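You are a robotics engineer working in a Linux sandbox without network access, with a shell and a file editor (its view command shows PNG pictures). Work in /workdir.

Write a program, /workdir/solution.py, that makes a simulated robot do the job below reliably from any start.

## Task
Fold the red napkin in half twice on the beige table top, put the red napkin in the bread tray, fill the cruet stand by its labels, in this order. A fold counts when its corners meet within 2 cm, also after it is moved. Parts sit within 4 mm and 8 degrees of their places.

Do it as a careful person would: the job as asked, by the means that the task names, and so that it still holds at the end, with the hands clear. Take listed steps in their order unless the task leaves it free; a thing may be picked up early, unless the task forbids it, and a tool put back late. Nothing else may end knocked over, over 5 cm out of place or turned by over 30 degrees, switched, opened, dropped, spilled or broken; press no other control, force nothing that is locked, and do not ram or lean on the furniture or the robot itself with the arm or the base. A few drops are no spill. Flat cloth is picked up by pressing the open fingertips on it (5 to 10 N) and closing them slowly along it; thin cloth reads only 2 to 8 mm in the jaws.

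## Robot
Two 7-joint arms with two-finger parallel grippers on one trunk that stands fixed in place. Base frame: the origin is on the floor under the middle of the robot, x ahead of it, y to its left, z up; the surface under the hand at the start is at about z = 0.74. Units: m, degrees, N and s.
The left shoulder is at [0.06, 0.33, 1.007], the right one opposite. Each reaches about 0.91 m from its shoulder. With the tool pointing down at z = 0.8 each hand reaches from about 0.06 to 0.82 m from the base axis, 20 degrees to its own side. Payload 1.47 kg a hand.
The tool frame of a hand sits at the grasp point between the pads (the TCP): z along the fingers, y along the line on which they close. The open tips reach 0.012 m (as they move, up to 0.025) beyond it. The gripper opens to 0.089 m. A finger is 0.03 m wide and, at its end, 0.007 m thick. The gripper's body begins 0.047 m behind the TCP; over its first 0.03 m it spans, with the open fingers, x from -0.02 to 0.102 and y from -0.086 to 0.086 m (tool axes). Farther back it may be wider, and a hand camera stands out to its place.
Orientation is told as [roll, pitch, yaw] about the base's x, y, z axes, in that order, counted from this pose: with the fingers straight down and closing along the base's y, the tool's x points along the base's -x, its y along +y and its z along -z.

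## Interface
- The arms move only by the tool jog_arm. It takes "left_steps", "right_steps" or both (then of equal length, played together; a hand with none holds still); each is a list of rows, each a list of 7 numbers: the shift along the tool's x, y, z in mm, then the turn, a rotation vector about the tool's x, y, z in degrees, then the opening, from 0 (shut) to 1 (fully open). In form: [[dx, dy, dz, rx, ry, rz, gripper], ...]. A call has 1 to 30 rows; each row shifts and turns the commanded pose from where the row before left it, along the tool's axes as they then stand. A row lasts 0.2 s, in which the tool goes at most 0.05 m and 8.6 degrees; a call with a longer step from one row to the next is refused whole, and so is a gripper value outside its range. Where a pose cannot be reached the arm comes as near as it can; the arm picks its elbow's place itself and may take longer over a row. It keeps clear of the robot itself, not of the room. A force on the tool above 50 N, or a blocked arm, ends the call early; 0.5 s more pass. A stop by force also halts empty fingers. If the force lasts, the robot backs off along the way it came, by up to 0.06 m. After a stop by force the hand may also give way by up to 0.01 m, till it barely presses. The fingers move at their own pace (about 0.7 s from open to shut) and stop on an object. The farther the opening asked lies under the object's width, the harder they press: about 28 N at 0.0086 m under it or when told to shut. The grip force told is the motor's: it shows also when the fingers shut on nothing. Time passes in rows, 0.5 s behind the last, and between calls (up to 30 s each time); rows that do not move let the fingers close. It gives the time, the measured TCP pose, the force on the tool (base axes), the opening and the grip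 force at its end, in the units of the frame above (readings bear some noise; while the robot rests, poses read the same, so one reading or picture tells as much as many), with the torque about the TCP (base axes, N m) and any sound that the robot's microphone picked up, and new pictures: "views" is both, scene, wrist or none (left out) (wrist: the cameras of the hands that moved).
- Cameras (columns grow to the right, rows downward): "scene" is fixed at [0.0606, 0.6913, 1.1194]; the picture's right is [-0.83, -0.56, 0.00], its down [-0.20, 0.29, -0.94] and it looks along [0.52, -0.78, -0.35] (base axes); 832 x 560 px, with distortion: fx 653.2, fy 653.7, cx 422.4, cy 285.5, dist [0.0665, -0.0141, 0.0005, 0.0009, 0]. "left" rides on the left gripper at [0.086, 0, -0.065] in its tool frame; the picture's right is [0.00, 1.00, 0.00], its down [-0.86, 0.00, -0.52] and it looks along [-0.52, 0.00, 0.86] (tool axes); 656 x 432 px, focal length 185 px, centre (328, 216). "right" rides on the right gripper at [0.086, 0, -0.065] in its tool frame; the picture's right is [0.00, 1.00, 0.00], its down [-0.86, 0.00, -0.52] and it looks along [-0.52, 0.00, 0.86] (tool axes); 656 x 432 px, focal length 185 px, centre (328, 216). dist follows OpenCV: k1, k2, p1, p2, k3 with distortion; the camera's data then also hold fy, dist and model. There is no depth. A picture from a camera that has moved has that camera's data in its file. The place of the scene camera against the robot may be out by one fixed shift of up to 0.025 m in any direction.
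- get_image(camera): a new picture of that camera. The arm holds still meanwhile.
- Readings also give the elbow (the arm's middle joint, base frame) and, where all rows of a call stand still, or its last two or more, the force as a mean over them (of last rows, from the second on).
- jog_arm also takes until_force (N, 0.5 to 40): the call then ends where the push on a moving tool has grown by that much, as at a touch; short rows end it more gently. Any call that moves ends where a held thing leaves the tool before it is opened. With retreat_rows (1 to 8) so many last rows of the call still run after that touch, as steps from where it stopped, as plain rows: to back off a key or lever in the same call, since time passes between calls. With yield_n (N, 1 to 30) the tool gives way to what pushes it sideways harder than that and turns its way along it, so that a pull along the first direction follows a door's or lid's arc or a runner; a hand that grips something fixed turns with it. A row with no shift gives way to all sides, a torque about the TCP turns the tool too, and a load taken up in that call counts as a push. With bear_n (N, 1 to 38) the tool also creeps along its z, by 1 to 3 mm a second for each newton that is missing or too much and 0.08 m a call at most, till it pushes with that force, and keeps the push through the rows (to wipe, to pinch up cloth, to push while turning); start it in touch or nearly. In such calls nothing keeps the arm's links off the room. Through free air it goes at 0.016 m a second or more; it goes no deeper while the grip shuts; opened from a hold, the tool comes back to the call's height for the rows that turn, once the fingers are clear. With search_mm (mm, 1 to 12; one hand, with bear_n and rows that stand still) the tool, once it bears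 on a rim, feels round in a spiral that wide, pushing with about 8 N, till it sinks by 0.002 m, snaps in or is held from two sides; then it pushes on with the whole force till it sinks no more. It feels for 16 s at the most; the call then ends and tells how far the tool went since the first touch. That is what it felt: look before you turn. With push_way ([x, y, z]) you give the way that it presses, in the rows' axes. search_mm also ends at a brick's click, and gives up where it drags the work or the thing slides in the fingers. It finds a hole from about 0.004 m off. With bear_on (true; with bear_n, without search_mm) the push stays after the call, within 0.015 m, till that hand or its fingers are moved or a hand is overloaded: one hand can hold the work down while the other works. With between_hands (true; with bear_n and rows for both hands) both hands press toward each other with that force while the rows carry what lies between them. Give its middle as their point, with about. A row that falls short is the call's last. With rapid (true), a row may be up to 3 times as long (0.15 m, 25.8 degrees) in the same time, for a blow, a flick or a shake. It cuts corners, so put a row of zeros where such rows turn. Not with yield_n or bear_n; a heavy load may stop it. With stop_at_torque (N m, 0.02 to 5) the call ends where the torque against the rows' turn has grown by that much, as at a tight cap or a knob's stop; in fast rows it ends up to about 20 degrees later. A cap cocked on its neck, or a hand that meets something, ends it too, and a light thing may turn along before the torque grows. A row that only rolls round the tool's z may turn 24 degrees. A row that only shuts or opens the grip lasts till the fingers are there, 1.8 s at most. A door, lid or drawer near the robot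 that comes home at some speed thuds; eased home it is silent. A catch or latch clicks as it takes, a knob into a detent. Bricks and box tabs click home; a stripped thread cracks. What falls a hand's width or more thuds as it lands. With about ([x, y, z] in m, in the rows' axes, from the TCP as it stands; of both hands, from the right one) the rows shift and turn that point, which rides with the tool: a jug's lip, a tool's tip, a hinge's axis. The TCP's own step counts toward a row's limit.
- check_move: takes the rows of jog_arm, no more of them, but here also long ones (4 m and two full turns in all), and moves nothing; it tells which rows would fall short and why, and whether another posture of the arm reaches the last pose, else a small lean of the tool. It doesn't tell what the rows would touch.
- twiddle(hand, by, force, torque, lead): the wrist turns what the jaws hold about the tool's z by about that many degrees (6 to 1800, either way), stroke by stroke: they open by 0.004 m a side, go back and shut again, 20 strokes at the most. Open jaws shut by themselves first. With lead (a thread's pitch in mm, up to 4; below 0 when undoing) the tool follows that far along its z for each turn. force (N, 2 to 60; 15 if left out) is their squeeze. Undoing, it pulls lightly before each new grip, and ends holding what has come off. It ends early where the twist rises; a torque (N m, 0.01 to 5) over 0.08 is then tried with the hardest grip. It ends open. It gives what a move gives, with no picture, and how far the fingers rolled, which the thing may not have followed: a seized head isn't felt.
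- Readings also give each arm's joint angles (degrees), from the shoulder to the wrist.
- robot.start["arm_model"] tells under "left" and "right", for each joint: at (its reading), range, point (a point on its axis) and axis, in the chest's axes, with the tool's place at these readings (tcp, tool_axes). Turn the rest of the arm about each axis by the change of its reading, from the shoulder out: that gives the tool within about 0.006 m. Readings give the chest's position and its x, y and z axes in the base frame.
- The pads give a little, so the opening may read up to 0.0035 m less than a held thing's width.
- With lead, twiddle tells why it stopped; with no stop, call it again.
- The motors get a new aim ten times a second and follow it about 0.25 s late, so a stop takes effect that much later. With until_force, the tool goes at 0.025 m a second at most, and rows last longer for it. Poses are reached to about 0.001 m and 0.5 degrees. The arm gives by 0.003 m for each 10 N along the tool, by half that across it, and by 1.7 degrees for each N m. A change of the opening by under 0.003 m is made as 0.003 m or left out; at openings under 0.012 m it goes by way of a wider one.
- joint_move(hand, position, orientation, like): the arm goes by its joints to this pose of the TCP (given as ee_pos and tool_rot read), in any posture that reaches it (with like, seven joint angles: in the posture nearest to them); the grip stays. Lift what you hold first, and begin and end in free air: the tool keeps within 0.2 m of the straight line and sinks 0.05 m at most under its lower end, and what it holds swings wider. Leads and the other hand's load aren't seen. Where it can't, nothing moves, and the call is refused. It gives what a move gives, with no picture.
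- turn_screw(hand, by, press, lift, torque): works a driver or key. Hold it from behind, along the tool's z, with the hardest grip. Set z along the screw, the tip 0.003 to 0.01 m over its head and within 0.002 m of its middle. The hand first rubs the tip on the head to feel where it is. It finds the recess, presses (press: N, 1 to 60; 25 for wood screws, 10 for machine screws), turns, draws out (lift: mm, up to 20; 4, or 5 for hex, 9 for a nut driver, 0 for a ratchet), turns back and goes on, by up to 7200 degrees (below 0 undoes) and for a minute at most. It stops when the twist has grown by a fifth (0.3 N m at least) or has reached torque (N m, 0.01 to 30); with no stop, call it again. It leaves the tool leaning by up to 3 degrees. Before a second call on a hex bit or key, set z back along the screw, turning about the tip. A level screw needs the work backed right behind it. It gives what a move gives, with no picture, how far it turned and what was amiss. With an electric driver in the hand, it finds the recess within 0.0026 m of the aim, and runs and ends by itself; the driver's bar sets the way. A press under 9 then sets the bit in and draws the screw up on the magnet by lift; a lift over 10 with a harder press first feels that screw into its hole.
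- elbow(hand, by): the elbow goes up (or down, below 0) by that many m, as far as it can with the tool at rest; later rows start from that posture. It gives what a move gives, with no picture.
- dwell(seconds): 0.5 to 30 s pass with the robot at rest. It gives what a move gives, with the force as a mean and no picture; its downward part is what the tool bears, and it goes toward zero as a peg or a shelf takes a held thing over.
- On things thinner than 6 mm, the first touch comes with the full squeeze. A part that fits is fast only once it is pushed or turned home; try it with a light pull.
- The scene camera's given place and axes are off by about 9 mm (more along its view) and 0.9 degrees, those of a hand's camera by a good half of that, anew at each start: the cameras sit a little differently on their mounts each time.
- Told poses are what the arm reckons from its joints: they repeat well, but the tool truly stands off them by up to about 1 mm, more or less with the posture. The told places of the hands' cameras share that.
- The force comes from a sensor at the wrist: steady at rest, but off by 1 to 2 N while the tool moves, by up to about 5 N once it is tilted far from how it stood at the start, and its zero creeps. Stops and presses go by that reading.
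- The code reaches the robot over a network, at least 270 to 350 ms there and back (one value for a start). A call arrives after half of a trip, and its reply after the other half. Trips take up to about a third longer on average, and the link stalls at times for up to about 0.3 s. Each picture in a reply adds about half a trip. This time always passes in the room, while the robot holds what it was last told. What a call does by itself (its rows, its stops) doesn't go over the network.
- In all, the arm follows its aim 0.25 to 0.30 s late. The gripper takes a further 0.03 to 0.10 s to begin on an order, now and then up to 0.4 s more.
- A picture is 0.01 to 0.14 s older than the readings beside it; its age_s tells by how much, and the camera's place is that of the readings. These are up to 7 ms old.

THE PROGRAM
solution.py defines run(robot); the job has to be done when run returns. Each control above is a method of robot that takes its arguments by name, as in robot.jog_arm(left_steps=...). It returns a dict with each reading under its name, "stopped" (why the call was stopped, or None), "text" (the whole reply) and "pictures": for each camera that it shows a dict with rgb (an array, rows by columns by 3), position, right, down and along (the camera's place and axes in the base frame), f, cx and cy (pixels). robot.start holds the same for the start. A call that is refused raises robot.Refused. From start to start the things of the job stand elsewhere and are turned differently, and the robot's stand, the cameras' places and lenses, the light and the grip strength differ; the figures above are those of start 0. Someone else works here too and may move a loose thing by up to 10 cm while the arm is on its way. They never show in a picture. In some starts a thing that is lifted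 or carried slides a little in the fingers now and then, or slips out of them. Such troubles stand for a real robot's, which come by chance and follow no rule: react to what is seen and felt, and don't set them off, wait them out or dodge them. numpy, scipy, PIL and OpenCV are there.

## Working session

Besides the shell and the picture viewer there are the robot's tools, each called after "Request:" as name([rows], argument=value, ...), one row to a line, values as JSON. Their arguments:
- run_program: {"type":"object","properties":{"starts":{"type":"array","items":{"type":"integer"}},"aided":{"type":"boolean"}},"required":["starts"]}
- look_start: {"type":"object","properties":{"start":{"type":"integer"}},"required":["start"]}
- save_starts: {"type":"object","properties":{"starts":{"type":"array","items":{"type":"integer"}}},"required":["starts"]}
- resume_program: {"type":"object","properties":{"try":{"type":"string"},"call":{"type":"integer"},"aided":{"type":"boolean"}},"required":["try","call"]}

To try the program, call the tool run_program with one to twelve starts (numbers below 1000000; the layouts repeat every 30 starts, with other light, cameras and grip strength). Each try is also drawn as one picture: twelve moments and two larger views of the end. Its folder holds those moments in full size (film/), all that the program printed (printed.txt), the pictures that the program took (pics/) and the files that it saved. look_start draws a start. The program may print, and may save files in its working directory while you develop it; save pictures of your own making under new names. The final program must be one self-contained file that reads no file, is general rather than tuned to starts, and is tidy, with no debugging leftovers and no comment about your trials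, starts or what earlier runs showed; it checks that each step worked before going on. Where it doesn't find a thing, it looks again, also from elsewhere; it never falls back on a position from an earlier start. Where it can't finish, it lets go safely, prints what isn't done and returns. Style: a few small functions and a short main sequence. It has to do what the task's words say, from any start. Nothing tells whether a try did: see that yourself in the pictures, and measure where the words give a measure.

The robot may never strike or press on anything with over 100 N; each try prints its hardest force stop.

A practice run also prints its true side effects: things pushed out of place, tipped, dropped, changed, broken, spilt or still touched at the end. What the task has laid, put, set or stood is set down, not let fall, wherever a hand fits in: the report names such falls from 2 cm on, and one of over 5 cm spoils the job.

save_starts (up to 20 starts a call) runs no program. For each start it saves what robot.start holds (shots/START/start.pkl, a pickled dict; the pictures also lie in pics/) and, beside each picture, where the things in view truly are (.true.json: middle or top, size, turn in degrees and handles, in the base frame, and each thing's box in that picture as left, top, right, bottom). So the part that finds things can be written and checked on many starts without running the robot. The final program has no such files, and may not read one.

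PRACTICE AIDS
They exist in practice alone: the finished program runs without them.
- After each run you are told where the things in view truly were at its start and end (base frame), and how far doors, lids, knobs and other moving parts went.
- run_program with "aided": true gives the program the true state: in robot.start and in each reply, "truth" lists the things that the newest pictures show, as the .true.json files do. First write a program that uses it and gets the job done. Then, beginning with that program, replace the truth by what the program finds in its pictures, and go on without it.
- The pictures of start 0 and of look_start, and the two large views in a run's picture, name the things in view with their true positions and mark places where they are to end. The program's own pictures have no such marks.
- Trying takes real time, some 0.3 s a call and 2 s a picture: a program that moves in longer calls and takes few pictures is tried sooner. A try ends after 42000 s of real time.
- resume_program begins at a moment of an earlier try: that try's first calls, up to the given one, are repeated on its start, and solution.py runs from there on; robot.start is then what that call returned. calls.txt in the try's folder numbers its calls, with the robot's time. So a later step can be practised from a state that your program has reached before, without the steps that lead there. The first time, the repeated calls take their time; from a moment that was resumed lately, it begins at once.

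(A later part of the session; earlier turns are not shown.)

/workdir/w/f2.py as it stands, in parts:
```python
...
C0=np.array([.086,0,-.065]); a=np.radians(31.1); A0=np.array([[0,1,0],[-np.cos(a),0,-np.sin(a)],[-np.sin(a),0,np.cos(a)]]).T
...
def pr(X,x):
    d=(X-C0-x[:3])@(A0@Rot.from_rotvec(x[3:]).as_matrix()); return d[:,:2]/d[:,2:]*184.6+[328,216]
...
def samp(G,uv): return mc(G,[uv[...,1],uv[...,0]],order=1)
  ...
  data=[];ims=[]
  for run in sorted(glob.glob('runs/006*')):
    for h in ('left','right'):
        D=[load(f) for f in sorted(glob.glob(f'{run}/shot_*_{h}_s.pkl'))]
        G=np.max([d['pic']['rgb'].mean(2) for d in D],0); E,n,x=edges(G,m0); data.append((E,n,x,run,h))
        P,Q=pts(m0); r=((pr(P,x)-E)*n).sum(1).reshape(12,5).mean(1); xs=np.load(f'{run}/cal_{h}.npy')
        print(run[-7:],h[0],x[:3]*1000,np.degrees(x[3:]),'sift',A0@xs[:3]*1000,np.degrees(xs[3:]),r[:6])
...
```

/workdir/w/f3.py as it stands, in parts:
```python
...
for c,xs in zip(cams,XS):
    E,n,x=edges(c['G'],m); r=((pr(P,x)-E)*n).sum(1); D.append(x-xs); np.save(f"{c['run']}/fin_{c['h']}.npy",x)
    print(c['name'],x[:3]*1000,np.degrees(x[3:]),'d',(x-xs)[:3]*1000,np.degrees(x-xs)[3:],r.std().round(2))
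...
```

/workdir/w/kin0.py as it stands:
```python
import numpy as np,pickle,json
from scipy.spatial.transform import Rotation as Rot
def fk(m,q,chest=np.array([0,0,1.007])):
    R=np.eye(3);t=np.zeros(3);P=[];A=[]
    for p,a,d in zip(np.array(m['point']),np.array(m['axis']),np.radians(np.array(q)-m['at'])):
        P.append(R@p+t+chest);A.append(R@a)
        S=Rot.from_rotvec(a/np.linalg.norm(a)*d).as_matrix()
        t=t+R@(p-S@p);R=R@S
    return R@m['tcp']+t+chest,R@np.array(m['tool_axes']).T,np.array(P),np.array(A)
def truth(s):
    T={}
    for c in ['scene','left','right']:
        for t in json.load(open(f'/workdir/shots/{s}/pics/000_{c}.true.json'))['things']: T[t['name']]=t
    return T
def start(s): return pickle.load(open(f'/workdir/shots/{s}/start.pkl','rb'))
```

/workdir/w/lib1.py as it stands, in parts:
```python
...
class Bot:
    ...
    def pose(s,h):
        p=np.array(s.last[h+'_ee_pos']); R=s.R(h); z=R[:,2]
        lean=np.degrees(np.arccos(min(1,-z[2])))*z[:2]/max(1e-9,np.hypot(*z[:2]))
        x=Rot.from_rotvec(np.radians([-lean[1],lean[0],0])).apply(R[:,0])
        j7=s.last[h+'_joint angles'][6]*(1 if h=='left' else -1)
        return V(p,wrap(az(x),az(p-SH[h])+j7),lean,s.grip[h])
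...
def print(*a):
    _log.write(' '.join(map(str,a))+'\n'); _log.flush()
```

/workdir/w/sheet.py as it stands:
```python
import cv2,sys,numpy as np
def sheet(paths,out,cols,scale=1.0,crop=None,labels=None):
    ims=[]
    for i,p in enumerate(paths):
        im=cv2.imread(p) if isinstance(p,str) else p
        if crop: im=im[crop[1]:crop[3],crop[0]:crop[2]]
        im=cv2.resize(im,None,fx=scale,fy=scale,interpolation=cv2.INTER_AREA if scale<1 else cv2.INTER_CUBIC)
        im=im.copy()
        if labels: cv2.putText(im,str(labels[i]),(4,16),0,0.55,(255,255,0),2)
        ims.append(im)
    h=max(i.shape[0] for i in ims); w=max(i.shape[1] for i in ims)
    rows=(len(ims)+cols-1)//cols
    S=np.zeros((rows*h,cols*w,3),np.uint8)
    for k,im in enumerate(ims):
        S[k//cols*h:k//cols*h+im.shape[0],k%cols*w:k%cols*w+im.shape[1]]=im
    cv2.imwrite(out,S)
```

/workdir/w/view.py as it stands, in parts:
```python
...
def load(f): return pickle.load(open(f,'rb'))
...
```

```bash
cd /workdir; cat > w/f4.py <<'E'
import sys,glob;sys.path.insert(0,'w')
from view import *
from f2 import pr,samp,A0,C0,Rot,least_squares
S=np.array([[15,50.2,12],[15,48,12],[10,45.4,12],[-10,45.4,12],[-15,45.4,7],[-15,45.4,-16],[15,53.6,-18],[15,53.6,-6],[15,52.6,2],[15,52.6,9]])/1000.
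free=[2,2,1,1,1,1,1,1,1,1]
def pts(S):
    P=[];Q=[]
    for sg in(1,-1):
        for a,b in (S*[1,sg,1]).reshape(-1,2,3):
            for t in np.linspace(0,1,5): P.append(a+t*(b-a)); Q.append((b-a)*sg*.01)
    return np.array(P),np.array(Q)
def edges(G,S,x=None):
    P,Q=pts(S); t=pr(P+Q,np.zeros(6))-pr(P,np.zeros(6)); t/=np.linalg.norm(t,axis=1)[:,None]; n=np.c_[-t[:,1],t[:,0]]
    if x is None:
        g=np.arange(-.021,.0211,.0015); T=np.stack(np.meshgrid(g,g,g),-1).reshape(-1,3)
        uv=pr((P[None]-T[:,None]).reshape(-1,3),np.zeros(6)).reshape(len(T),-1,2); L=np.log(G+10)
        x=np.r_[T[np.argmax((samp(L,uv+1.5*n)-samp(L,uv-1.5*n)).sum(1))],0,0,0]
    for it in range(4):
        uv=pr(P,x); s=np.linspace(-3,3,25); pf=samp(G,uv[:,None]+s[None,:,None]*n[:,None]); d=np.maximum(np.diff(pf,axis=1),0)**2+1e-6
        off=(d*(s[1:]+s[:-1])/2).sum(1)/d.sum(1); E=uv+off[:,None]*n
        x=least_squares(lambda v:np.r_[((pr(P,v*.001)-E)*n).sum(1),v[3:]/6*.5],x*1000,loss='soft_l1',f_scale=.5).x*.001
    return E,n,x
cams=[]
for run in sorted(glob.glob('runs/006*')):
    for h in ('left','right'):
        pics=[load(f)['pic'] for f in sorted(glob.glob(f'{run}/shot_*_{h}_s.pkl'))]
        cams.append(dict(name=run[-7:]+h[0],G=np.max([p['rgb'].mean(2) for p in pics],0),xs=np.load(f'{run}/cal_{h}.npy'),run=run,h=h,x=None))
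XS=np.array([np.r_[A0@c['xs'][:3],c['xs'][3:]] for c in cams])
for it in range(4):
    for c in cams: c['E'],c['n'],c['x']=edges(c['G'],S,c['x'])
    def mk(v): T=S.copy(); T[np.arange(10),free]+=v[:10]*.001; T[2:4,2]+=v[10]*.001; return T
    def res(v):
        P,Q=pts(mk(v)); X=v[11:].reshape(-1,6)*.001
        return np.concatenate([((pr(P,x)-c['E'])*c['n']).sum(1) for x,c in zip(X,cams)]+[(X-XS).mean(0)*1000*[3,3,3,0,0,0],X[:,3:].mean(0)*1000,(X[:,3:]/.006*.5).ravel(),v[:11]*.1])
    v=least_squares(res,np.r_[np.zeros(11),np.ravel([c['x'] for c in cams])*1000],method='lm').x; S=mk(v)
print((S*1000).round(1).tolist())
P,Q=pts(S);D=[]
for c,xs in zip(cams,XS):
    E,n,x=edges(c['G'],S); r=((pr(P,x)-E)*n).sum(1); D.append(x-xs); np.save(f"{c['run']}/fin_{c['h']}.npy",x)
    print(c['name'],x[:3]*1000,np.degrees(x[3:]),'d',(x-xs)[:3]*1000,np.degrees(x-xs)[3:],r.std().round(2))
print(np.mean(D,0)*1000,np.std(D,0)*1000)
E
python3 w/f4.py | tail -n 22
```

```text
[[15.0, 50.2, 10.1], [15.0, 48.0, 10.1], [10.0, 44.5, 10.0], [-10.0, 44.5, 10.0], [-15.0, 44.9, 7.0], [-15.0, 44.9, -16.0], [15.0, 53.1, -18.0], [15.0, 52.7, -6.0], [15.0, 52.1, 2.0], [15.0, 52.0, 9.0]]
_start0l [-0.29 -3.78 -1.45] [-0.04 -0.56  0.63] d [-0.2  -0.48 -1.87] [ 0.45 -0.17 -0.18] 0.27
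_start0r [ 1.34  1.2  -1.72] [0.39 0.32 0.14] d [0.45 0.19 0.07] [-0.09 -0.12  0.05] 0.21
start10l [ 0.92  3.14 -2.89] [ 0.23  1.35 -0.4 ] d [ 0.5  -1.64  1.48] [-0.14  0.74 -0.11] 0.29
start10r [ 5.45 -2.49 -6.05] [ 0.38 -0.21 -0.32] d [ 0.41  1.07 -1.5 ] [ 0.38 -0.61  0.1 ] 0.34
start13l [ 1.56 -4.09  4.11] [ 0.13 -0.27  0.5 ] d [-0.53  1.36 -0.16] [ 0.4  -0.81  0.2 ] 0.31
start13r [-3.79  2.12 -4.04] [-0.33  0.58 -0.26] d [ 2.52 -0.71  1.15] [-0.71  0.05  0.03] 0.24
start17l [ 3.71 -0.2  -6.09] [ 0.74 -0.02 -0.02] d [-1.23 -1.2   1.14] [ 0.45  0.19 -0.01] 0.22
start17r [-1.63 -2.06  5.11] [-0.11 -0.64  0.34] d [-2.77  0.69 -3.66] [ 0.49 -0.47  0.24] 0.19
start20l [4.99 4.31 0.01] [ 0.48  0.57 -0.07] d [ 0.1  -0.09 -0.83] [0.27 0.35 0.05] 0.43
start20r [4.14 1.38 1.08] [0.61 0.21 0.08] d [ 0.24 -1.12 -1.75] [ 0.53  0.08 -0.01] 0.29
start22l [ 0.56 -0.18  1.87] [0.05 0.32 0.08] d [-0.28 -0.73  0.02] [ 0.06  0.24 -0.17] 0.2
start22r [-3.53  2.41  3.5 ] [-0.3   0.36 -0.15] d [-2.9  -0.05  4.05] [-0.02  0.07  0.06] 0.21
start25l [-8.29  0.13 15.39] [-1.41  0.64  0.42] d [ 1.42 -0.9  -0.68] [-1.47  0.09 -0.01] 0.34
start25r [  3.36  -3.12 -10.01] [ 0.14 -0.33  0.13] d [ 0.33 -0.18 -2.09] [ 0.58 -0.17  0.  ] 0.31
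start27l [-5.02  1.03 -1.83] [-0.6   0.31  0.23] d [ 0.19 -0.04  3.06] [-0.48  0.19  0.02] 0.26
start27r [-0.19  3.14  2.96] [-0.06  0.54 -0.05] d [ 0.12 -1.18 -0.18] [ 0.26  0.6  -0.17] 0.26
_start5l [ 0.17 -2.13 -2.57] [ 0.02 -0.19  0.35] d [ 0.75 -0.69 -0.74] [ 0.11  0.12 -0.09] 0.24
_start5r [ 1.09 -1.42 -6.77] [ 0.06 -0.35 -0.61] d [ 0.13  0.47 -0.06] [ 0.14 -0.21 -0.09] 0.24
_start8l [-3.28  1.21 -3.58] [-0.17  0.51 -0.16] d [-0.11 -0.58 -1.05] [-0.52  0.17  0.11] 0.24
_start8r [-5.61  0.71  0.37] [-1.33  0.3   0.07] d [2.02 0.93 1.44] [-0.93 -0.53  0.18] 0.26
[ 0.06 -0.25 -0.11 -0.22 -0.19  0.19] [1.26 0.81 1.76 9.39 6.6  2.06]
```

```bash
cd /workdir; python3 - <<'E'
import sys;sys.path.insert(0,'w')
from kin0 import *
np.set_printoptions(precision=2,suppress=True,linewidth=200)
m=start(0)['arm_model']
for h in m: print(h,{k:np.round(v,3).tolist() for k,v in m[h].items()})
for s in (0,1,2,5,13,14,17,20,22,27,28,29):
    o=start(s); T=truth(s).get('beige table top',{}).get('top')
    print(s,T,'L',np.array(o['left_ee_pos']),np.round(o['left_joint angles']),'R',np.array(o['right_ee_pos']),np.round(o['right_joint angles']))
print(np.array([start(s)['left_ee_pos'] for s in range(30)]).min(0),np.array([start(s)['left_ee_pos'] for s in range(30)]).max(0))
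print([(s,round(start(s)['right_ee_pos'][1],2)) for s in range(30) if start(s)['right_ee_pos'][1]<-.25])
print(list(start(0).keys()))
E
cat runs/006_start0/log.txt | head -20; cat runs/006_start20/log.txt | head -16
```

```text
[15.7, -37.0, 0.7, 124.4, 0.2, 92.3, 76.5] [-0.0701, -0.3662, 1.2729]
[32.1, 8.5, -2.2, 101.2, 0.5, 70.5, -60.1] [0.142, 0.2811, 1.289]
[35.5, -0.5, -2.6, 115.9, -10.4, 52.6, 38.1] [0.102, 0.3031, 1.2999]
[38.9, 19.7, -11.8, 86.6, 4.0, 74.2, 126.7] [0.181, 0.2461, 1.2657]
[34.7, 4.7, -14.3, 126.9, -16.7, 26.0, 94.4] [0.1291, 0.298, 1.2951]
[25.9, 12.0, 6.5, 105.2, -1.6, 62.6, -86.8] [0.158, 0.2761, 1.2829]
[9.7, -1.2, 6.2, 112.9, 0.3, 68.4, 106.0] [0.104, -0.3171, 1.3011]
[12.3, -6.1, 4.3, 122.6, -4.9, 49.4, 19.1] [0.0799, -0.3218, 1.3039]
[10.9, 7.7, 3.9, 102.2, -0.7, 69.9, -85.0] [0.149, -0.3089, 1.29]
[5.7, 22.4, 8.8, 92.4, -0.8, 75.2, -135.5] [0.218, -0.3062, 1.258]
[29.8, 10.6, -7.1, 123.9, -5.0, 14.5, 27.7] [0.154, -0.2829, 1.285]
 t6.9 wall14 right [   0.136   -0.569    1.33  -162.6      0.316   -0.006] F [0.0, 0.2, 0.0] w 0.0196
[-70.7, -18.6, -1.2, 69.7, -0.2, 128.8, 90.6] [0.0441, -0.2891, 1.301]
 t8.5 wall18 right [   0.105   -0.473    1.331 -162.       0.19     0.062] F [-0.3, 0.1, 0.1] w 0.0196
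[-70.0, -32.9, -1.0, 78.2, -0.4, 134.7, 90.9] [0.02, -0.2221, 1.2809]
 t9.9 wall21 right [   0.159   -0.444    1.329 -139.1     -0.217   -0.055] F [-0.2, -0.2, -0.1] w 0.0196
[-64.2, -33.4, 4.9, 78.6, 3.5, 134.7, 81.5] [0.013, -0.2218, 1.2801]
 t11.4 wall23 right [   0.195   -0.394    1.33  -115.401   -0.357   -0.052] F [0.1, -0.1, 0.0] w 0.0196
[-56.0, -34.2, 9.4, 77.9, 7.2, 135.9, 72.3] [-0.001, -0.224, 1.2781]
 t12.9 wall26 right [  0.21   -0.335   1.33  -91.9     0.2    -0.007] F [-0.2, -0.1, 0.0] w 0.0196
[-47.6, -36.1, 12.8, 77.8, 11.2, 136.9, 62.9] [-0.0201, -0.225, 1.2739]
 t14.4 wall29 right [  0.2    -0.275   1.33  -68.4     0.093   0.037] F [-0.2, -0.2, 0.0] w 0.0196
[-38.8, -38.0, 15.7, 76.9, 14.8, 139.1, 53.4] [-0.041, -0.231, 1.2689]
 t15.9 wall32 right [  0.166  -0.224   1.33  -45.3     0.071   0.07 ] F [-0.2, -0.2, -0.2] w 0.0196
[-29.4, -40.5, 17.3, 75.9, 18.3, 141.7, 43.7] [-0.0649, -0.2422, 1.262]
[-34.2, -66.4, 27.5, 127.6, 27.7, 113.5, 49.4] [-0.133, -0.169, 1.1669]
[29.5, -12.9, 1.4, 125.1, 0.0, 67.8, -58.9] [0.047, 0.3359, 1.3041]Traceback (most recent call last):
  File "<stdin>", line 5, in <module>
    return _wrapfunc(a, 'round', decimals=decimals, out=out)
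    return _wrapit(obj, method, *args, **kwds)
    result = getattr(arr, method)(*args, **kwds)
numpy._core._exceptions._UFuncOutputCastingError: Cannot cast ufunc 'multiply' output from dtype('float64') to dtype('bool') with casting rule 'same_kind'
```

```bash
cd /workdir; python3 - <<'E'
import sys;sys.path.insert(0,'w')
from sheet import sheet
import glob
fs=[f'shots/{s}/pics/000_scene.png' for s in (17,20,22,27,13,2)]
sheet(fs,'w/a.jpg',3,0.7,labels=[17,20,22,27,13,2])
E
```

```text
(no output)
```

View /workdir/w/a.jpg

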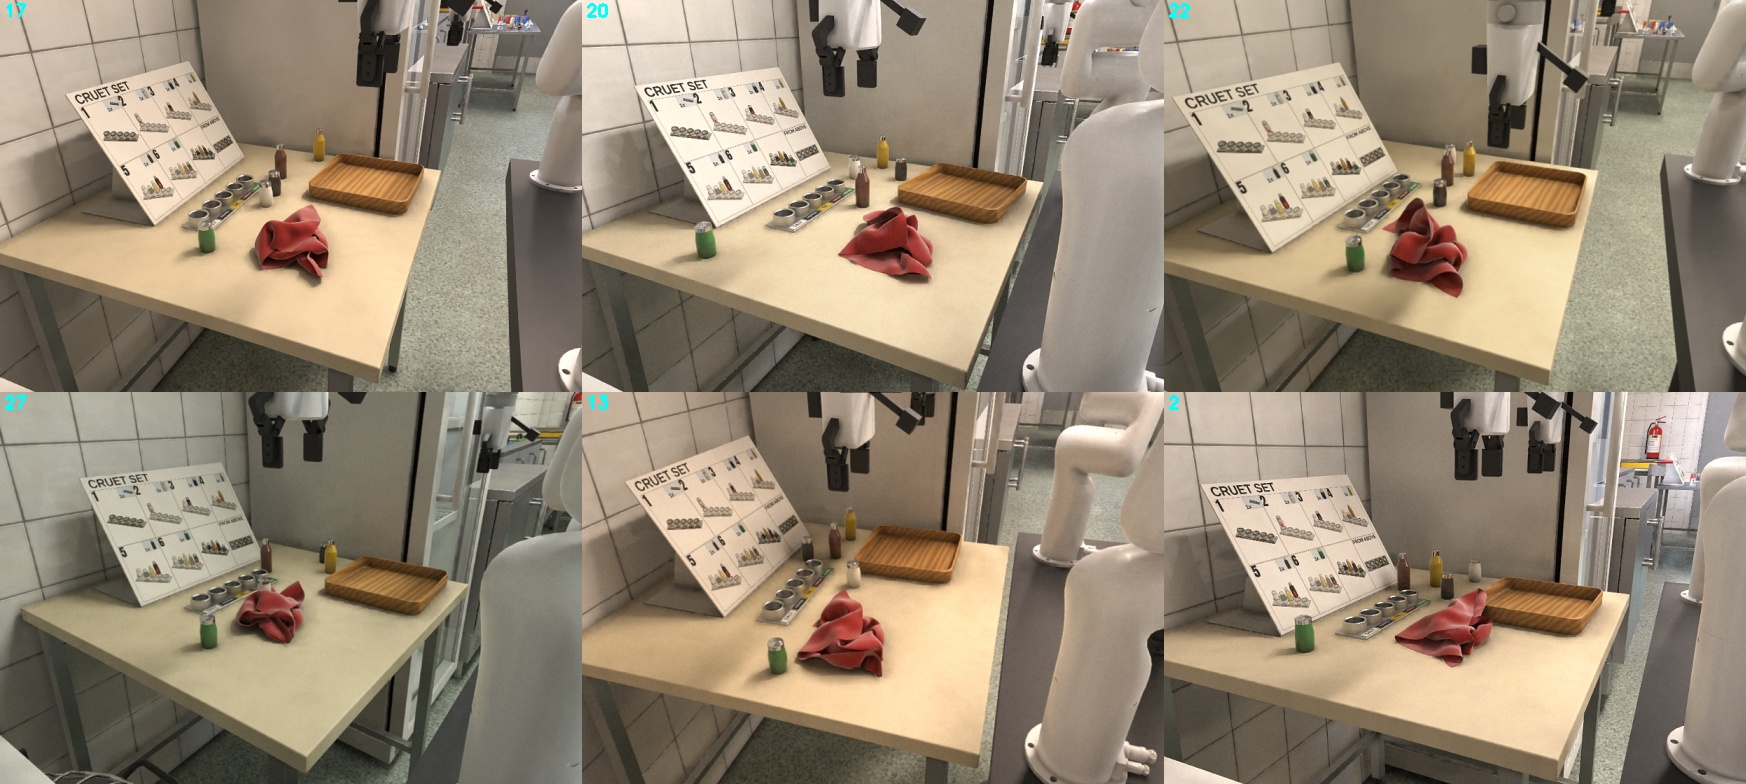

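```bash
cd /workdir; python3 - <<'E'
import sys;sys.path.insert(0,'w')
from kin0 import *
np.set_printoptions(precision=2,suppress=True,linewidth=200)
m=start(0)['arm_model']
for h in m: print(h,m[h])
for s in (0,2,13,17,20,22,27,28):
    o=start(s); T=truth(s).get('beige table top',{}).get('top')
    print(s,T,'L',np.array(o['left_ee_pos']),np.round(o['left_joint angles']),'R',np.array(o['right_ee_pos']),np.round(o['right_joint angles']))
print(np.array([start(s)['left_ee_pos'] for s in range(30)]).min(0),np.array([start(s)['left_ee_pos'] for s in range(30)]).max(0))
print([(s,round(start(s)['right_ee_pos'][1],2)) for s in range(30) if start(s)['right_ee_pos'][1]<-.25])
print(list(start(0).keys()))
E
```

```text
left {'at': [39.76, -12.09, -13.24, 121.22, -3.08, 70.55, -152.22], 'range': [[-175.0, 175.0], [-116.0, 118.0], [-175.0, 175.0], [-3.0, 181.0], [-175.0, 175.0], [-95.0, 178.0], [-175.0, 175.0]], 'point': [[0.06, 0.33, 0.0], [0.06, 0.33, 0.0], [0.0128, 0.3692, 0.2865], [0.0589, 0.3465, 0.2972], [0.3694, 0.1875, 0.2563], [0.3694, 0.1875, 0.2563], [0.4367, 0.1522, 0.1594]], 'axis': [[0.0, 0.0, -1.0], [0.6395, 0.7688, 0.0], [0.161, -0.1339, -0.9778], [0.4504, 0.8915, -0.048], [-0.8345, 0.4394, 0.3324], [0.4668, 0.8844, 0.0027], [-0.0017, -0.0022, 1.0]], 'slides': [False, False, False, False, False, False, False], 'tcp': [0.437, 0.1526, 0.0096], 'tool_axes': [[-1.0, 0.0008, -0.0017], [0.0008, 1.0, 0.0022], [0.0017, 0.0022, -1.0]]}
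right {'at': [77.33, -37.87, -46.3, 127.7, -26.72, 81.53, -137.94], 'range': [[-175.0, 175.0], [-116.0, 118.0], [-175.0, 175.0], [-3.0, 181.0], [-175.0, 175.0], [-95.0, 178.0], [-175.0, 175.0]], 'point': [[0.06, -0.33, 0.0], [0.06, -0.33, 0.0], [0.0205, -0.5055, 0.2313], [0.0639, -0.4859, 0.2536], [0.3465, -0.2782, 0.2717], [0.3465, -0.2782, 0.2717], [0.403, -0.2274, 0.1747]], 'axis': [[0.0, 0.0, 1.0], [-0.9756, 0.2194, 0.0], [-0.1347, -0.599, 0.7894], [-0.5489, 0.7083, 0.4438], [0.7351, 0.6618, -0.147], [-0.6692, 0.7431, -0.001], [0.0009, -0.0005, -1.0]], 'slides': [False, False, False, False, False, False, False], 'tcp': [0.4032, -0.2275, 0.0249], 'tool_axes': [[-1.0, 0.0009, -0.0009], [0.0009, 1.0, -0.0005], [0.0009, -0.0005, -1.0]]}
0 [0.66, -0.05, 0.74] L [0.44 0.15 1.02] [  40.  -12.  -13.  121.   -3.   71. -152.] R [ 0.4  -0.23  1.03] [  77.  -38.  -46.  128.  -27.   82. -138.]
2 [0.61, 0.05, 0.74] L [0.41 0.22 1.05] [  46.  -24.  -24.  126.  -10.   77. -153.] R [ 0.43 -0.18  1.04] [  59.  -19.  -32.  122.  -10.   75. -149.]
13 [0.56, 0.0, 0.74] L [0.44 0.15 1.05] [  54.  -14.  -25.  115.   -6.   77. -150.] R [ 0.41 -0.22  1.08] [  66.  -30.  -37.  120.  -18.   86. -146.]
17 [0.71, 0.05, 0.74] L [0.4  0.23 1.09] [  52.  -28.  -27.  120.  -12.   86. -152.] R [ 0.37 -0.59  1.04] [-50. -15.   9. 121.   2.  74. 138.]
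20 [0.56, 0.0, 0.74] L [0.42 0.19 1.04] [  39.  -19.  -15.  124.   -5.   74. -154.] R [ 0.24 -0.69  1.01] [-72. -15.   8. 125.   2.  69. 115.]
22 [0.71, 0.1, 0.74] L [0.46 0.26 0.99] [  33.  -14.  -21.  128.   -6.   66. -165.] R [ 0.39 -0.56  1.11] [-49. -15.  12. 108.   3.  86. 142.]
27 None L [0.42 0.19 1.08] [  38.  -18.  -14.  115.   -4.   82. -154.] R [ 0.34 -0.62  1.  ] [-42. -14.  -3. 127.  -1.  67. 135.]
28 [0.61, -0.05, 0.74] L [0.45 0.1  1.04] [  28.   -5.    3.  111.    0.   74. -150.] R [ 0.38 -0.26  1.07] [  73.  -45.  -41.  126.  -28.   91. -139.]
[0.37 0.07 0.99] [0.48 0.26 1.11]
[(5, -0.28), (6, -0.25), (7, -0.26), (8, -0.27), (11, -0.27), (14, -0.26), (17, -0.59), (19, -0.25), (20, -0.69), (22, -0.56), (24, -0.26), (25, -0.29), (27, -0.62), (28, -0.26)]
['stopped', 'text', 'time', 'left_ee_pos', 'left_tool_rot', 'left_wrist_force', 'left_moment', 'left_grip_width', 'left_grip_force', 'left_joint angles', 'left_elbow', 'right_ee_pos', 'right_tool_rot', 'right_wrist_force', 'right_moment', 'right_grip_width', 'right_grip_force', 'right_joint angles', 'right_elbow', 'chest position', 'chest axes', 'pictures', 'arm_model']
```

```bash
mkdir -p /workdir/src; cd /workdir; cat > src/a_base.py <<'E'
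"""Fold the napkin in half twice, lay it in the bread tray, then fill the cruet stand.

Lengths are in metres and angles in degrees, in the base frame. A hand's pose is
(x, y, z, spin, lean_x, lean_y): spin is the bearing of the camera side of the hand, and
lean is how far the fingers point towards +x and +y instead of straight down.
"""
import itertools

import cv2
import numpy as np
from scipy.ndimage import map_coordinates
from scipy.optimize import least_squares, linear_sum_assignment
from scipy.spatial.transform import Rotation

HANDS = ("left", "right")
TABLE_Z = 0.74
OPEN = 0.0887
DOWN = np.diag([-1.0, 1.0, -1.0])


class Failed(Exception):
    """A step could not be finished."""


# ---------------------------------------------------------------- geometry

def vec(*parts):
    return np.hstack(parts).astype(float)


def norm(v):
    return np.linalg.norm(v, axis=-1)


def unit(v):
    return v / np.maximum(norm(v), 1e-9)[..., None]


def heading(angle):
    return np.stack([np.cos(np.radians(angle)), np.sin(np.radians(angle))], -1)


def bearing(v):
    return np.degrees(np.arctan2(v[..., 1], v[..., 0]))


def wrap(angle, middle=0, period=360):
    return (angle - middle + period / 2) % period + middle - period / 2


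def grid(*ranges):
    return np.stack(np.meshgrid(*ranges, indexing="ij"), -1).reshape(-1, len(ranges))


def turned(rotvec):
    return Rotation.from_rotvec(rotvec, degrees=True).as_matrix()


def tool_axes(pose):
    """The tool's x, y and z as columns, for one pose or many."""
    spin, lean_x, lean_y = np.moveaxis(pose[..., 3:6], -1, 0)
    return (turned(np.stack([lean_y, -lean_x, 0 * spin], -1))
            @ turned(np.stack([0 * spin, 0 * spin, spin + 180], -1)) @ DOWN)


def box(centre, half, rotvec=(0, 0, 0), rounding=0.0):
    return vec(centre), vec(half), turned(rotvec), rounding


def distance_to(points, boxes):
    """Signed distance from each point to the nearest box."""
    nearest = np.full(points.shape[:-1], 1.0)
    for centre, half, axes, rounding in boxes:
        out = np.abs((points - centre) @ axes) - half
        nearest = np.minimum(nearest, norm(np.maximum(out, 0)) + np.minimum(out.max(-1), 0) - rounding)
    return nearest


# ---------------------------------------------------------------- kinematics

class Arm:
    """Kinematics and bulk of one arm; every method works on many postures at once."""

    def __init__(self, start, hand):
        model, chest = start["arm_model"][hand], vec(start["chest position"])
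        self.sign = 1 if hand == "left" else -1
        self.points, self.axes = np.array(model["point"]) + chest, unit(np.array(model["axis"]))
        self.tcp, self.tool = model["tcp"] + chest, np.array(model["tool_axes"]).T
        self.zero, self.limits = vec(model["at"]), np.array(model["range"]) + [6, -6]
        self.shoulder = self.points[0]

    def forward(self, joints):
        """TCP, tool axes, and the point and axis of each joint."""
        rot, shift = np.tile(np.eye(3), (len(joints), 1, 1)), np.zeros((len(joints), 3))
        points, axes = [], []
        for point, axis, angle in zip(self.points, self.axes, (joints - self.zero).T):
            points.append(rot @ point + shift)
            axes.append(rot @ axis)
            rot = rot @ turned(np.outer(angle, axis))
            shift = points[-1] - rot @ point
        return rot @ self.tcp + shift, rot @ self.tool, np.stack(points, 1), np.stack(axes, 1)

    def inverse(self, poses, swing):
        """Joint angles with the third one held at swing, and whether they reach the poses."""
        outward, goal = bearing(poses[:, :2] - self.shoulder[:2]), tool_axes(poses)
        joints = np.tile(vec(0, 15, 0, 95, 0, 60, 0), (len(poses), 1))
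        joints[:, 2] = swing
        joints[:, 0] = -self.sign * outward - 0.7 * joints[:, 2]
        joints[:, 6] = self.sign * (poses[:, 3] - outward)
        for _ in range(25):
            tcp, tool, points, axes = self.forward(joints)
            error = np.c_[poses[:, :3] - tcp, 0.3 * Rotation.from_matrix(goal @ tool.mT).as_rotvec()]
            slopes = np.concatenate([np.cross(axes, tcp[:, None] - points), 0.3 * axes], 2)
            slopes[:, 2] = 0
            step = np.degrees(slopes @ np.linalg.solve(slopes.mT @ slopes + 2e-4 * np.eye(6), error[..., None]))[..., 0]
            joints = np.clip(joints + step / np.maximum(1, norm(step) / 30)[:, None], *self.limits.T)
        return joints, (norm(error) < 0.001) & (joints[:, 3] > 30) & (joints[:, 5] > 8)

    def clearance(self, joints, opening, boxes):
        """Least distance from the arm and its hand to the boxes; the arm counts with a margin."""
        tcp, tool, points, axes = self.forward(joints)
        elbow, wrist, bulge = points[:, 3], points[:, 5], -0.075 * axes[:, 5]
        links = np.stack([elbow, (elbow + wrist) / 2, wrist, points[:, 6], elbow - 0.05 * axes[:, 3],
                          wrist + bulge, 0.3 * elbow + 0.7 * wrist + bulge], 1)
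        finger = [(x, side * (opening / 2 + y), z, r) for x in (-0.011, 0.011) for side in (-1, 1)
                  for y, z, r in ((0.004, 0.02, 0.005), (0.004, 0.005, 0.005), (0.018, -0.018, 0.011),
                                  (0.025, -0.035, 0.012), (0.03, -0.052, 0.012))]
        body = [(0, y, z, 0.04) for y in (-0.022, 0.022) for z in (-0.105, -0.14)]
        balls = np.array(finger + body + [(0.086, 0, -0.07, 0.03), (0.06, 0, -0.11, 0.02)])
        hand = tcp[:, None] + balls[:, :3] @ tool.mT
        return np.minimum((distance_to(links, boxes) - 0.062).min(1), (distance_to(hand, boxes) - balls[:, 3]).min(1))


def furniture(table):
    """Keep-out zones round the table's middle: the cabinet, its handle, the mixer and the leaflet."""
    middle = vec(table, TABLE_Z)
    return [box(middle + (0.25, -0.895, 0), (0.5, 0.5, 2)), box(middle + (-0.28, -0.92, 0), (0.04, 0.5, 0.52)),
            box(middle + (-0.1, 0.75, 0), (0.25, 0.3, 0.2)),
            box(middle + (0.235, 0.035, 0.124), (0.17, 0.285, 0.01), (0, -54, 0))]
E
cat > w/k1.py <<'E'
import sys;sys.path.insert(0,'w')
exec(open('src/a_base.py').read())
from kin0 import start,truth
import time
np.set_printoptions(precision=3,suppress=True,linewidth=200)
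print(np.__version__)
for s in (17,20,22,27,0):
    o=start(s); A=Arm(o,'right'); T=truth(s); T=vec(T['beige table top']['top'][:2]) if 'beige table top' in T else vec(T['cruet stand']['centre'][:2])-(.052,.03)
    q=vec(o['right_joint angles']); F=furniture(T)
    tcp,tool,P,X=A.forward(q[None]); 
    if s==0: print('bulge dir',-X[0,5],'elbow off',-X[0,3],'tcp',tcp)
    t=time.time(); qh,ok=A.inverse(vec(.28,-.17,1.10,-50,0,0)[None],0); print(s,T,qh,ok,round(time.time()-t,3))
    for tuck in ([-33,0,78,0,135],[-50,0,100,0,130],[-45,0,85,0,140]):
        W=[q,vec(q[0],tuck,90),vec(qh[0,0],tuck,90),qh[0]]
        print('  ',tuck,A.forward(W[1][None])[0],[round(A.clearance(np.linspace(a,b,30),.02,F).min(),3) for a,b in zip(W,W[1:])],A.clearance(q[None],.0887,F))
E
python3 w/k1.py
```

```text
2.3.5
17 [0.71 0.05] [[ 35.998 -39.479   0.    129.027  -0.003  90.451  85.999]] [ True] 0.007
   [-33, 0, 78, 0, 135] [[ 0.155 -0.443  1.332]] [np.float64(-0.038), np.float64(0.169), np.float64(0.111)] [-0.038]
   [-50, 0, 100, 0, 130] [[ 0.123 -0.405  1.268]] [np.float64(-0.038), np.float64(0.187), np.float64(0.111)] [-0.038]
   [-45, 0, 85, 0, 140] [[ 0.103 -0.381  1.317]] [np.float64(-0.038), np.float64(0.229), np.float64(0.111)] [-0.038]
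20 [0.56 0.  ] [[ 36.013 -39.467   0.    129.011  -0.004  90.46   86.025]] [ True] 0.006
   [-33, 0, 78, 0, 135] [[ 0.105 -0.471  1.332]] [np.float64(-0.064), np.float64(0.049), np.float64(0.059)] [-0.064]
   [-50, 0, 100, 0, 130] [[ 0.09  -0.423  1.268]] [np.float64(-0.064), np.float64(0.068), np.float64(0.059)] [-0.064]
   [-45, 0, 85, 0, 140] [[ 0.08  -0.394  1.317]] [np.float64(-0.064), np.float64(0.119), np.float64(0.059)] [-0.064]
22 [0.71 0.1 ] [[ 36.026 -39.483   0.    129.009   0.002  90.472  86.026]] [ True] 0.006
   [-33, 0, 78, 0, 135] [[ 0.158 -0.441  1.331]] [np.float64(-0.06), np.float64(0.167), np.float64(0.07)] [-0.06]
   [-50, 0, 100, 0, 130] [[ 0.125 -0.403  1.268]] [np.float64(-0.06), np.float64(0.185), np.float64(0.07)] [-0.06]
   [-45, 0, 85, 0, 140] [[ 0.104 -0.38   1.317]] [np.float64(-0.06), np.float64(0.229), np.float64(0.07)] [-0.06]Traceback (most recent call last):
  File "/workdir/w/k1.py", line 8, in <module>
    o=start(s); A=Arm(o,'right'); T=truth(s); T=vec(T['beige table top']['top'][:2]) if 'beige table top' in T else vec(T['cruet stand']['centre'][:2])-(.052,.03)
                                                                                                                        ~^^^^^^^^^^^^^^^
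KeyError: 'cruet stand'
```

```bash
cd /workdir; cat > src/b_rig.py <<'E'


# ---------------------------------------------------------------- cameras

class View:
    """One picture of a hand's camera, with the camera's place put right by shift (picture axes)."""

    def __init__(self, picture, shift=(0, 0, 0), clear=None):
        self.rgb = picture["rgb"].astype(np.float32)
        self.axes = np.c_[picture["right"], picture["down"], picture["along"]]
        self.position = picture["position"] + self.axes @ shift
        self.focal, self.middle = picture["f"], vec(picture["cx"], picture["cy"])
        self.clear = np.ones(self.rgb.shape[:2], np.float32) if clear is None else clear

    def project(self, points):
        rays = (points - self.position) @ self.axes
        return self.middle + self.focal * rays[..., :2] / np.maximum(rays[..., 2:], 1e-3)

    def sample(self, points, image=None):
        """The picture (or an image derived from it) at these points; 0 outside it."""
        image = self.rgb if image is None else image
        pixels = np.moveaxis(self.project(points)[..., ::-1], -1, 0)
        if image.ndim == 2:
            return map_coordinates(image, pixels, order=1)
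        return np.stack([map_coordinates(image[..., c], pixels, order=1) for c in range(3)], -1)

    def sees(self, points):
        return self.sample(points, self.clear) > 0.99


# Stretches of an open finger's outline as its camera sees it (tool axes, mm).
FINGER_OUTLINE = np.array([[(15, 50.2, 10.1), (15, 48, 10.1)], [(10, 44.5, 10), (-10, 44.5, 10)],
                           [(-15, 44.9, 7), (-15, 44.9, -16)], [(15, 53.1, -18), (15, 52.7, -6)],
                           [(15, 52.1, 2), (15, 52, 9)]]) / 1000


def calibrate(pictures, tcp, tool):
    """The camera's shift on its mount, from where its open fingers show, and the pixels they leave clear."""
    view = View(pictures[-1])
    bright = np.max([p["rgb"].mean(2) for p in pictures], 0)
    lines = tcp + np.stack([FINGER_OUTLINE, FINGER_OUTLINE[:, ::-1] * (1, -1, 1)]).reshape(-1, 2, 3) @ tool.T
    points = np.linspace(lines[:, 0], lines[:, 1], 5, axis=1).reshape(-1, 3)
    along = unit(view.project(lines[:, 1]) - view.project(lines[:, 0])).repeat(5, 0)
    outward = np.c_[-along[:, 1], along[:, 0]]

    def pixels(shift):
        return view.project(points - (shift @ view.axes.T)[..., None, :])

    def shade(where):
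        return map_coordinates(bright, [where[..., 1], where[..., 0]], order=1) + 10

    shifts = grid(*[np.arange(-0.021, 0.022, 0.0015)] * 3)
    contrast = np.log(shade(pixels(shifts) + 1.5 * outward) / shade(pixels(shifts) - 1.5 * outward))
    shift, steps = shifts[contrast.sum(1).argmax()], np.linspace(-3, 3, 25)
    for _ in range(3):
        rise = np.maximum(np.diff(shade(pixels(shift)[:, None] + steps[:, None] * outward[:, None])), 0) ** 2 + 1e-6
        edge = pixels(shift) + outward * (rise @ (steps[1:] + steps[:-1]) / 2 / rise.sum(1))[:, None]
        shift = least_squares(lambda mm: ((pixels(mm / 1000) - edge) * outward).sum(1), shift * 1000,
                              loss="soft_l1", f_scale=0.4).x / 1000
    clear = np.ones(bright.shape, np.uint8)
    hand = np.array([(18, 42, 13), (18, 56, 13), (18, 75, -22), (22, 100, -50), (60, 100, -62), (60, 0, -62),
                     (26, 0, -47), (-18, 42, -24), (-18, 42, 13)]) / 1000
    for side in (-1, 1):
        corners = View(pictures[-1], shift).project(tcp + hand * (1, side, 1) @ tool.T)
        cv2.fillPoly(clear, [corners.round().astype(np.int32)], 0)
    return shift, clear.astype(np.float32)


# ---------------------------------------------------------------- motion

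class Rig:
    """The robot, its latest readings and what is known about its cameras."""

    def __init__(self, robot):
        self.robot, self.reading = robot, robot.start
        self.arms = {hand: Arm(robot.start, hand) for hand in HANDS}
        self.opening = dict.fromkeys(HANDS, OPEN)
        self.mounts = dict.fromkeys(HANDS, ())

    def call(self, control, **arguments):
        self.reading = getattr(self.robot, control)(**arguments)
        return self.reading["stopped"]

    def joints(self, hand):
        return vec(self.reading[hand + "_joint angles"])

    def width(self, hand):
        return self.reading[hand + "_grip_width"]

    def tool(self, hand):
        return Rotation.from_euler("xyz", self.reading[hand + "_tool_rot"], degrees=True).as_matrix() @ DOWN

    def pose(self, hand):
        tcp, tool = vec(self.reading[hand + "_ee_pos"]), self.tool(hand)
        lean = np.degrees(np.arccos(min(1, -tool[2, 2]))) * unit(tool[:2, 2])
        spin = bearing(turned([-lean[1], lean[0], 0]) @ tool[:, 0])
        arm = self.arms[hand]
        return vec(tcp, wrap(spin, bearing(tcp - arm.shoulder) + arm.sign * self.joints(hand)[6]), lean)

    def picture(self, hand):
        return self.robot.get_image(camera=hand)["pictures"][hand]

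    def look(self, hand):
        return View(self.picture(hand), *self.mounts[hand])

    def move(self, ways, step=0.04, **options):
        """Take each hand along straight lines through its waypoints; returns why it stopped early, if it did.

        A waypoint may give: to (the pose or its first part), by (a shift), z, spin, lean, opening, rows.
        """
        ways = {hand: way if isinstance(way, list) else [way] for hand, way in ways.items()}
        paths = {hand: [vec(self.pose(hand), self.opening[hand])] for hand in ways}
        for points in itertools.zip_longest(*ways.values(), fillvalue={}):
            goals = [waypoint(path[-1], point) for path, point in zip(paths.values(), points)]
            spans = [goal - path[-1] for path, goal in zip(paths.values(), goals)]
            count = max([p.get("rows", 1) for p in points] + [norm(s[:3]) / step for s in spans]
                        + [(abs(s[3]) + norm(s[4:6])) / 8 for s in spans])
            for path, goal in zip(paths.values(), goals):
                path.extend(np.linspace(path[-1], goal, int(np.ceil(count)) + 1)[1:])
        rows = {hand: as_rows(np.array(path)) for hand, path in paths.items()}
        for first in range(0, len(next(iter(rows.values()))), 30):
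            part = {hand: rows[hand][first:first + 30] for hand in rows}
            stopped = self.call("jog_arm", **{hand + "_steps": part[hand] for hand in part}, **options)
            self.opening.update({hand: part[hand][-1][6] * OPEN for hand in part})
            if stopped:
                return stopped
        return None

    def swing_to(self, hand, joints):
        """Go to a posture by the joints."""
        tcp, tool = self.arms[hand].forward(joints[None])[:2]
        angles = Rotation.from_matrix(tool[0] @ DOWN).as_euler("xyz", degrees=True)
        return self.call("joint_move", hand=hand, position=tcp[0].tolist(), orientation=angles.tolist(),
                         like=joints.tolist())

    def rest(self, hand):
        """Bring a raised hand to its resting place, out of the other one's way."""
        pose = vec(0.28, 0.42, 1.1, 20, 0, 0) if hand == "left" else vec(0.28, -0.17, 1.1, -50, 0, 0)
        joints = self.arms[hand].inverse(pose[None], 0)[0][0]
        if hand == "right" and self.pose(hand)[1] < -0.45:
            for base in (self.joints(hand)[0], joints[0]):
                self.swing_to(hand, vec(base, -45, 0, 90, 0, 135, 90))
        if np.abs(joints - self.joints(hand)).max() > 2:
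            self.swing_to(hand, joints)


def waypoint(state, point):
    """The pose and opening that a waypoint asks for, starting from state."""
    state = state.copy()
    for key, first in (("to", 0), ("z", 2), ("spin", 3), ("lean", 4), ("opening", 6)):
        if key in point:
            state[first:first + np.size(point[key])] = point[key]
    state[:3] += point.get("by", 0)
    return state


def as_rows(path):
    tools = tool_axes(path)
    shifts = (np.diff(path[:, :3], axis=0)[:, None] @ tools[:-1])[:, 0]
    turns = Rotation.from_matrix(tools[:-1].mT @ tools[1:]).as_rotvec(degrees=True)
    return np.c_[1000 * shifts, turns, np.clip(path[1:, 6] / OPEN, 0, 1)].tolist()
E
cat > src/dev.py <<'E'


# ================================================================ DEV
import os, re, pickle, time, traceback
np.set_printoptions(precision=3, suppress=True, linewidth=170)
START = int(re.findall(r'start(\d+)', os.getcwd())[-1]) if 'start' in os.getcwd() else -1
TRUTH = {}
_log = open('log.txt', 'a') if START >= 0 else None
_t0 = time.time()
def log(*a):
    if _log: _log.write(' '.join(map(str, a)) + '\n'); _log.flush()
class Spy:
    def __init__(s, robot):
        s.r = robot; s.start = robot.start; s.Refused = robot.Refused; s.n = 0; s.calls = 0; s.last = robot.start; s.tag = ''; s.take(robot.start); s.rig = None
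    def take(s, o):
        tr = o.get('truth')
        if tr:
            for t in (tr['things'] if isinstance(tr, dict) else tr): TRUTH[t['name']] = t
        if 'left_ee_pos' in o: s.last = o
    def __getattr__(s, name):
        def f(**kw):
            s.calls += 1
            try: o = getattr(s.r, name)(**kw)
            except s.Refused as e:
                log('REFUSED', name, str(e)[:200]); raise
            s.take(o)
            if o.get('stopped'): log(f'  #{s.calls} t{o.get("time")} STOP', o['stopped'][:90])
            if name != 'get_image':
                m = re.findall(r'(?:sound|heard|thud|click)[^\n]*', o.get('text', ''))
                if m: log(f'  #{s.calls} SOUND', m)
            for h, p in (o.get('pictures') or {}).items():
                pickle.dump(dict(pic=p, truth=dict(TRUTH), last={k: v for k, v in s.last.items() if k not in ('pictures', 'arm_model')},
                                 shift=(s.rig.mounts.get(h) or [None])[0] if s.rig else None), open(f'shot_{s.calls:03d}_{h}_{s.tag}.pkl', 'wb'))
            return o
        return f
def say(rig, hand, tag=''):
    o = rig.reading
    log(f"#{rig.robot.calls} t{o['time']} wall{time.time()-_t0:.0f} {tag} {hand}", rig.pose(hand), 'q', rig.joints(hand).round(), 'F', o[hand + '_wrist_force'], 'w', o[hand + '_grip_width'])
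def devrig(robot):
    spy = Spy(robot); rig = Rig(spy); spy.rig = rig; return rig
E
cat > w/c1.py <<'E'
import sys,glob;sys.path.insert(0,'w')
exec(open('src/a_base.py').read()+open('src/b_rig.py').read())
from view import load,sheet
import time
np.set_printoptions(precision=2,suppress=True,linewidth=200)
C0=np.array([.086,0,-.065]); a=np.radians(31.1); A0=np.array([[0,1,0],[-np.cos(a),0,-np.sin(a)],[-np.sin(a),0,np.cos(a)]]).T
ims=[];D=[]
for run in sorted(glob.glob('runs/006*')):
    for h in HANDS:
        pics=[load(f)['pic'] for f in sorted(glob.glob(f'{run}/shot_*_{h}_s.pkl'))]
        v=View(pics[-1]); tool=v.axes@A0.T; tcp=v.position-tool@C0
        t=time.time(); sh,cl=calibrate(pics,tcp,tool); s2=calibrate(pics[-2:],tcp,tool)[0]; s1=calibrate(pics[-1:],tcp,tool)[0]; xs=np.load(f'{run}/cal_{h}.npy')
        print(run[-7:],h[0],sh*1000,(s2-sh)*1000,(s1-sh)*1000,round(time.time()-t,1))
        im=pics[1]['rgb'][...,::-1].copy(); im[cl==0,1]=200; ims.append(im)
sheet([ims[i] for i in (0,2,12,13)],'w/a.jpg',2,0.8)
E
python3 w/c1.py
```

```text
_start0 l [-5.51  1.1  -1.07] [-0.04  0.14 -0.14] [-0.02  0.14 -0.11] 1.3
_start0 r [ 1.71 -0.94 -1.91] [ 0.02  0.19 -0.17] [0.04 0.08 0.04] 1.2
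start10 l [ 6.35  0.34 -2.64] [ 0.03  0.07 -0.15] [ 0.06  0.11 -0.14] 1.2
start10 r [-2.65 -2.27 -7.79] [-0.02  0.03 -0.05] [-0.01  0.03 -0.1 ] 1.1
start13 l [-5.13 -3.61  2.83] [-0.04  0.11  0.  ] [-0.05 -0.01  0.08] 1.2
start13 r [ 3.55  5.94 -1.64] [-0.    0.03 -0.07] [ 0.02 -0.01 -0.  ] 1.2
start17 l [-0.24 -1.35 -6.58] [0.03 0.04 0.03] [ 0.09  0.03 -0.13] 1.1
start17 r [-3.65 -1.04  5.17] [ 0.04  0.1  -0.07] [ 0.05  0.12 -0.09] 1.0
start20 l [ 5.58 -5.12 -2.21] [-0.02  0.04  0.06] [-0.03  0.05  0.09] 1.0
start20 r [ 1.75 -5.15 -0.8 ] [ 0.01  0.08 -0.07] [ 0.04  0.07 -0.05] 0.9
start22 l [ 0.37 -1.53  1.31] [-0.    0.01 -0.01] [-0.03  0.01  0.07] 0.8
start22 r [3.25 1.72 4.6 ] [0.04 0.07 0.04] [0.05 0.08 0.07] 0.8
start25 l [ 0.86  1.1  16.54] [-0.02  0.03 -0.03] [ 2.41 -1.5  -4.09] 1.0
start25 r [ -3.96   2.05 -10.22] [-0.03  0.05  0.03] [ 0.02  0.03 -0.03] 0.9
start27 l [1.47 6.25 0.68] [-0.01 -0.    0.06] [-0.    0.03  0.03] 1.3
start27 r [ 4.28 -1.25  2.64] [-0.    0.03 -0.1 ] [ 0.04  0.03 -0.03] 1.2
_start5 l [-2.85  1.16 -2.27] [ 0.02  0.03 -0.06] [ 0.02  0.06 -0.07] 1.2
_start5 r [-1.56  2.41 -6.36] [ 0.    0.13 -0.15] [-0.   -0.06  0.13] 1.2
_start8 l [ 2.4   4.97 -1.44] [-0.    0.   -0.07] [-0.02  0.02  0.02] 1.1
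_start8 r [1.26 6.82 2.36] [-0.01 -0.03 -0.04] [-0.02 -0.03  0.01] 0.8
```

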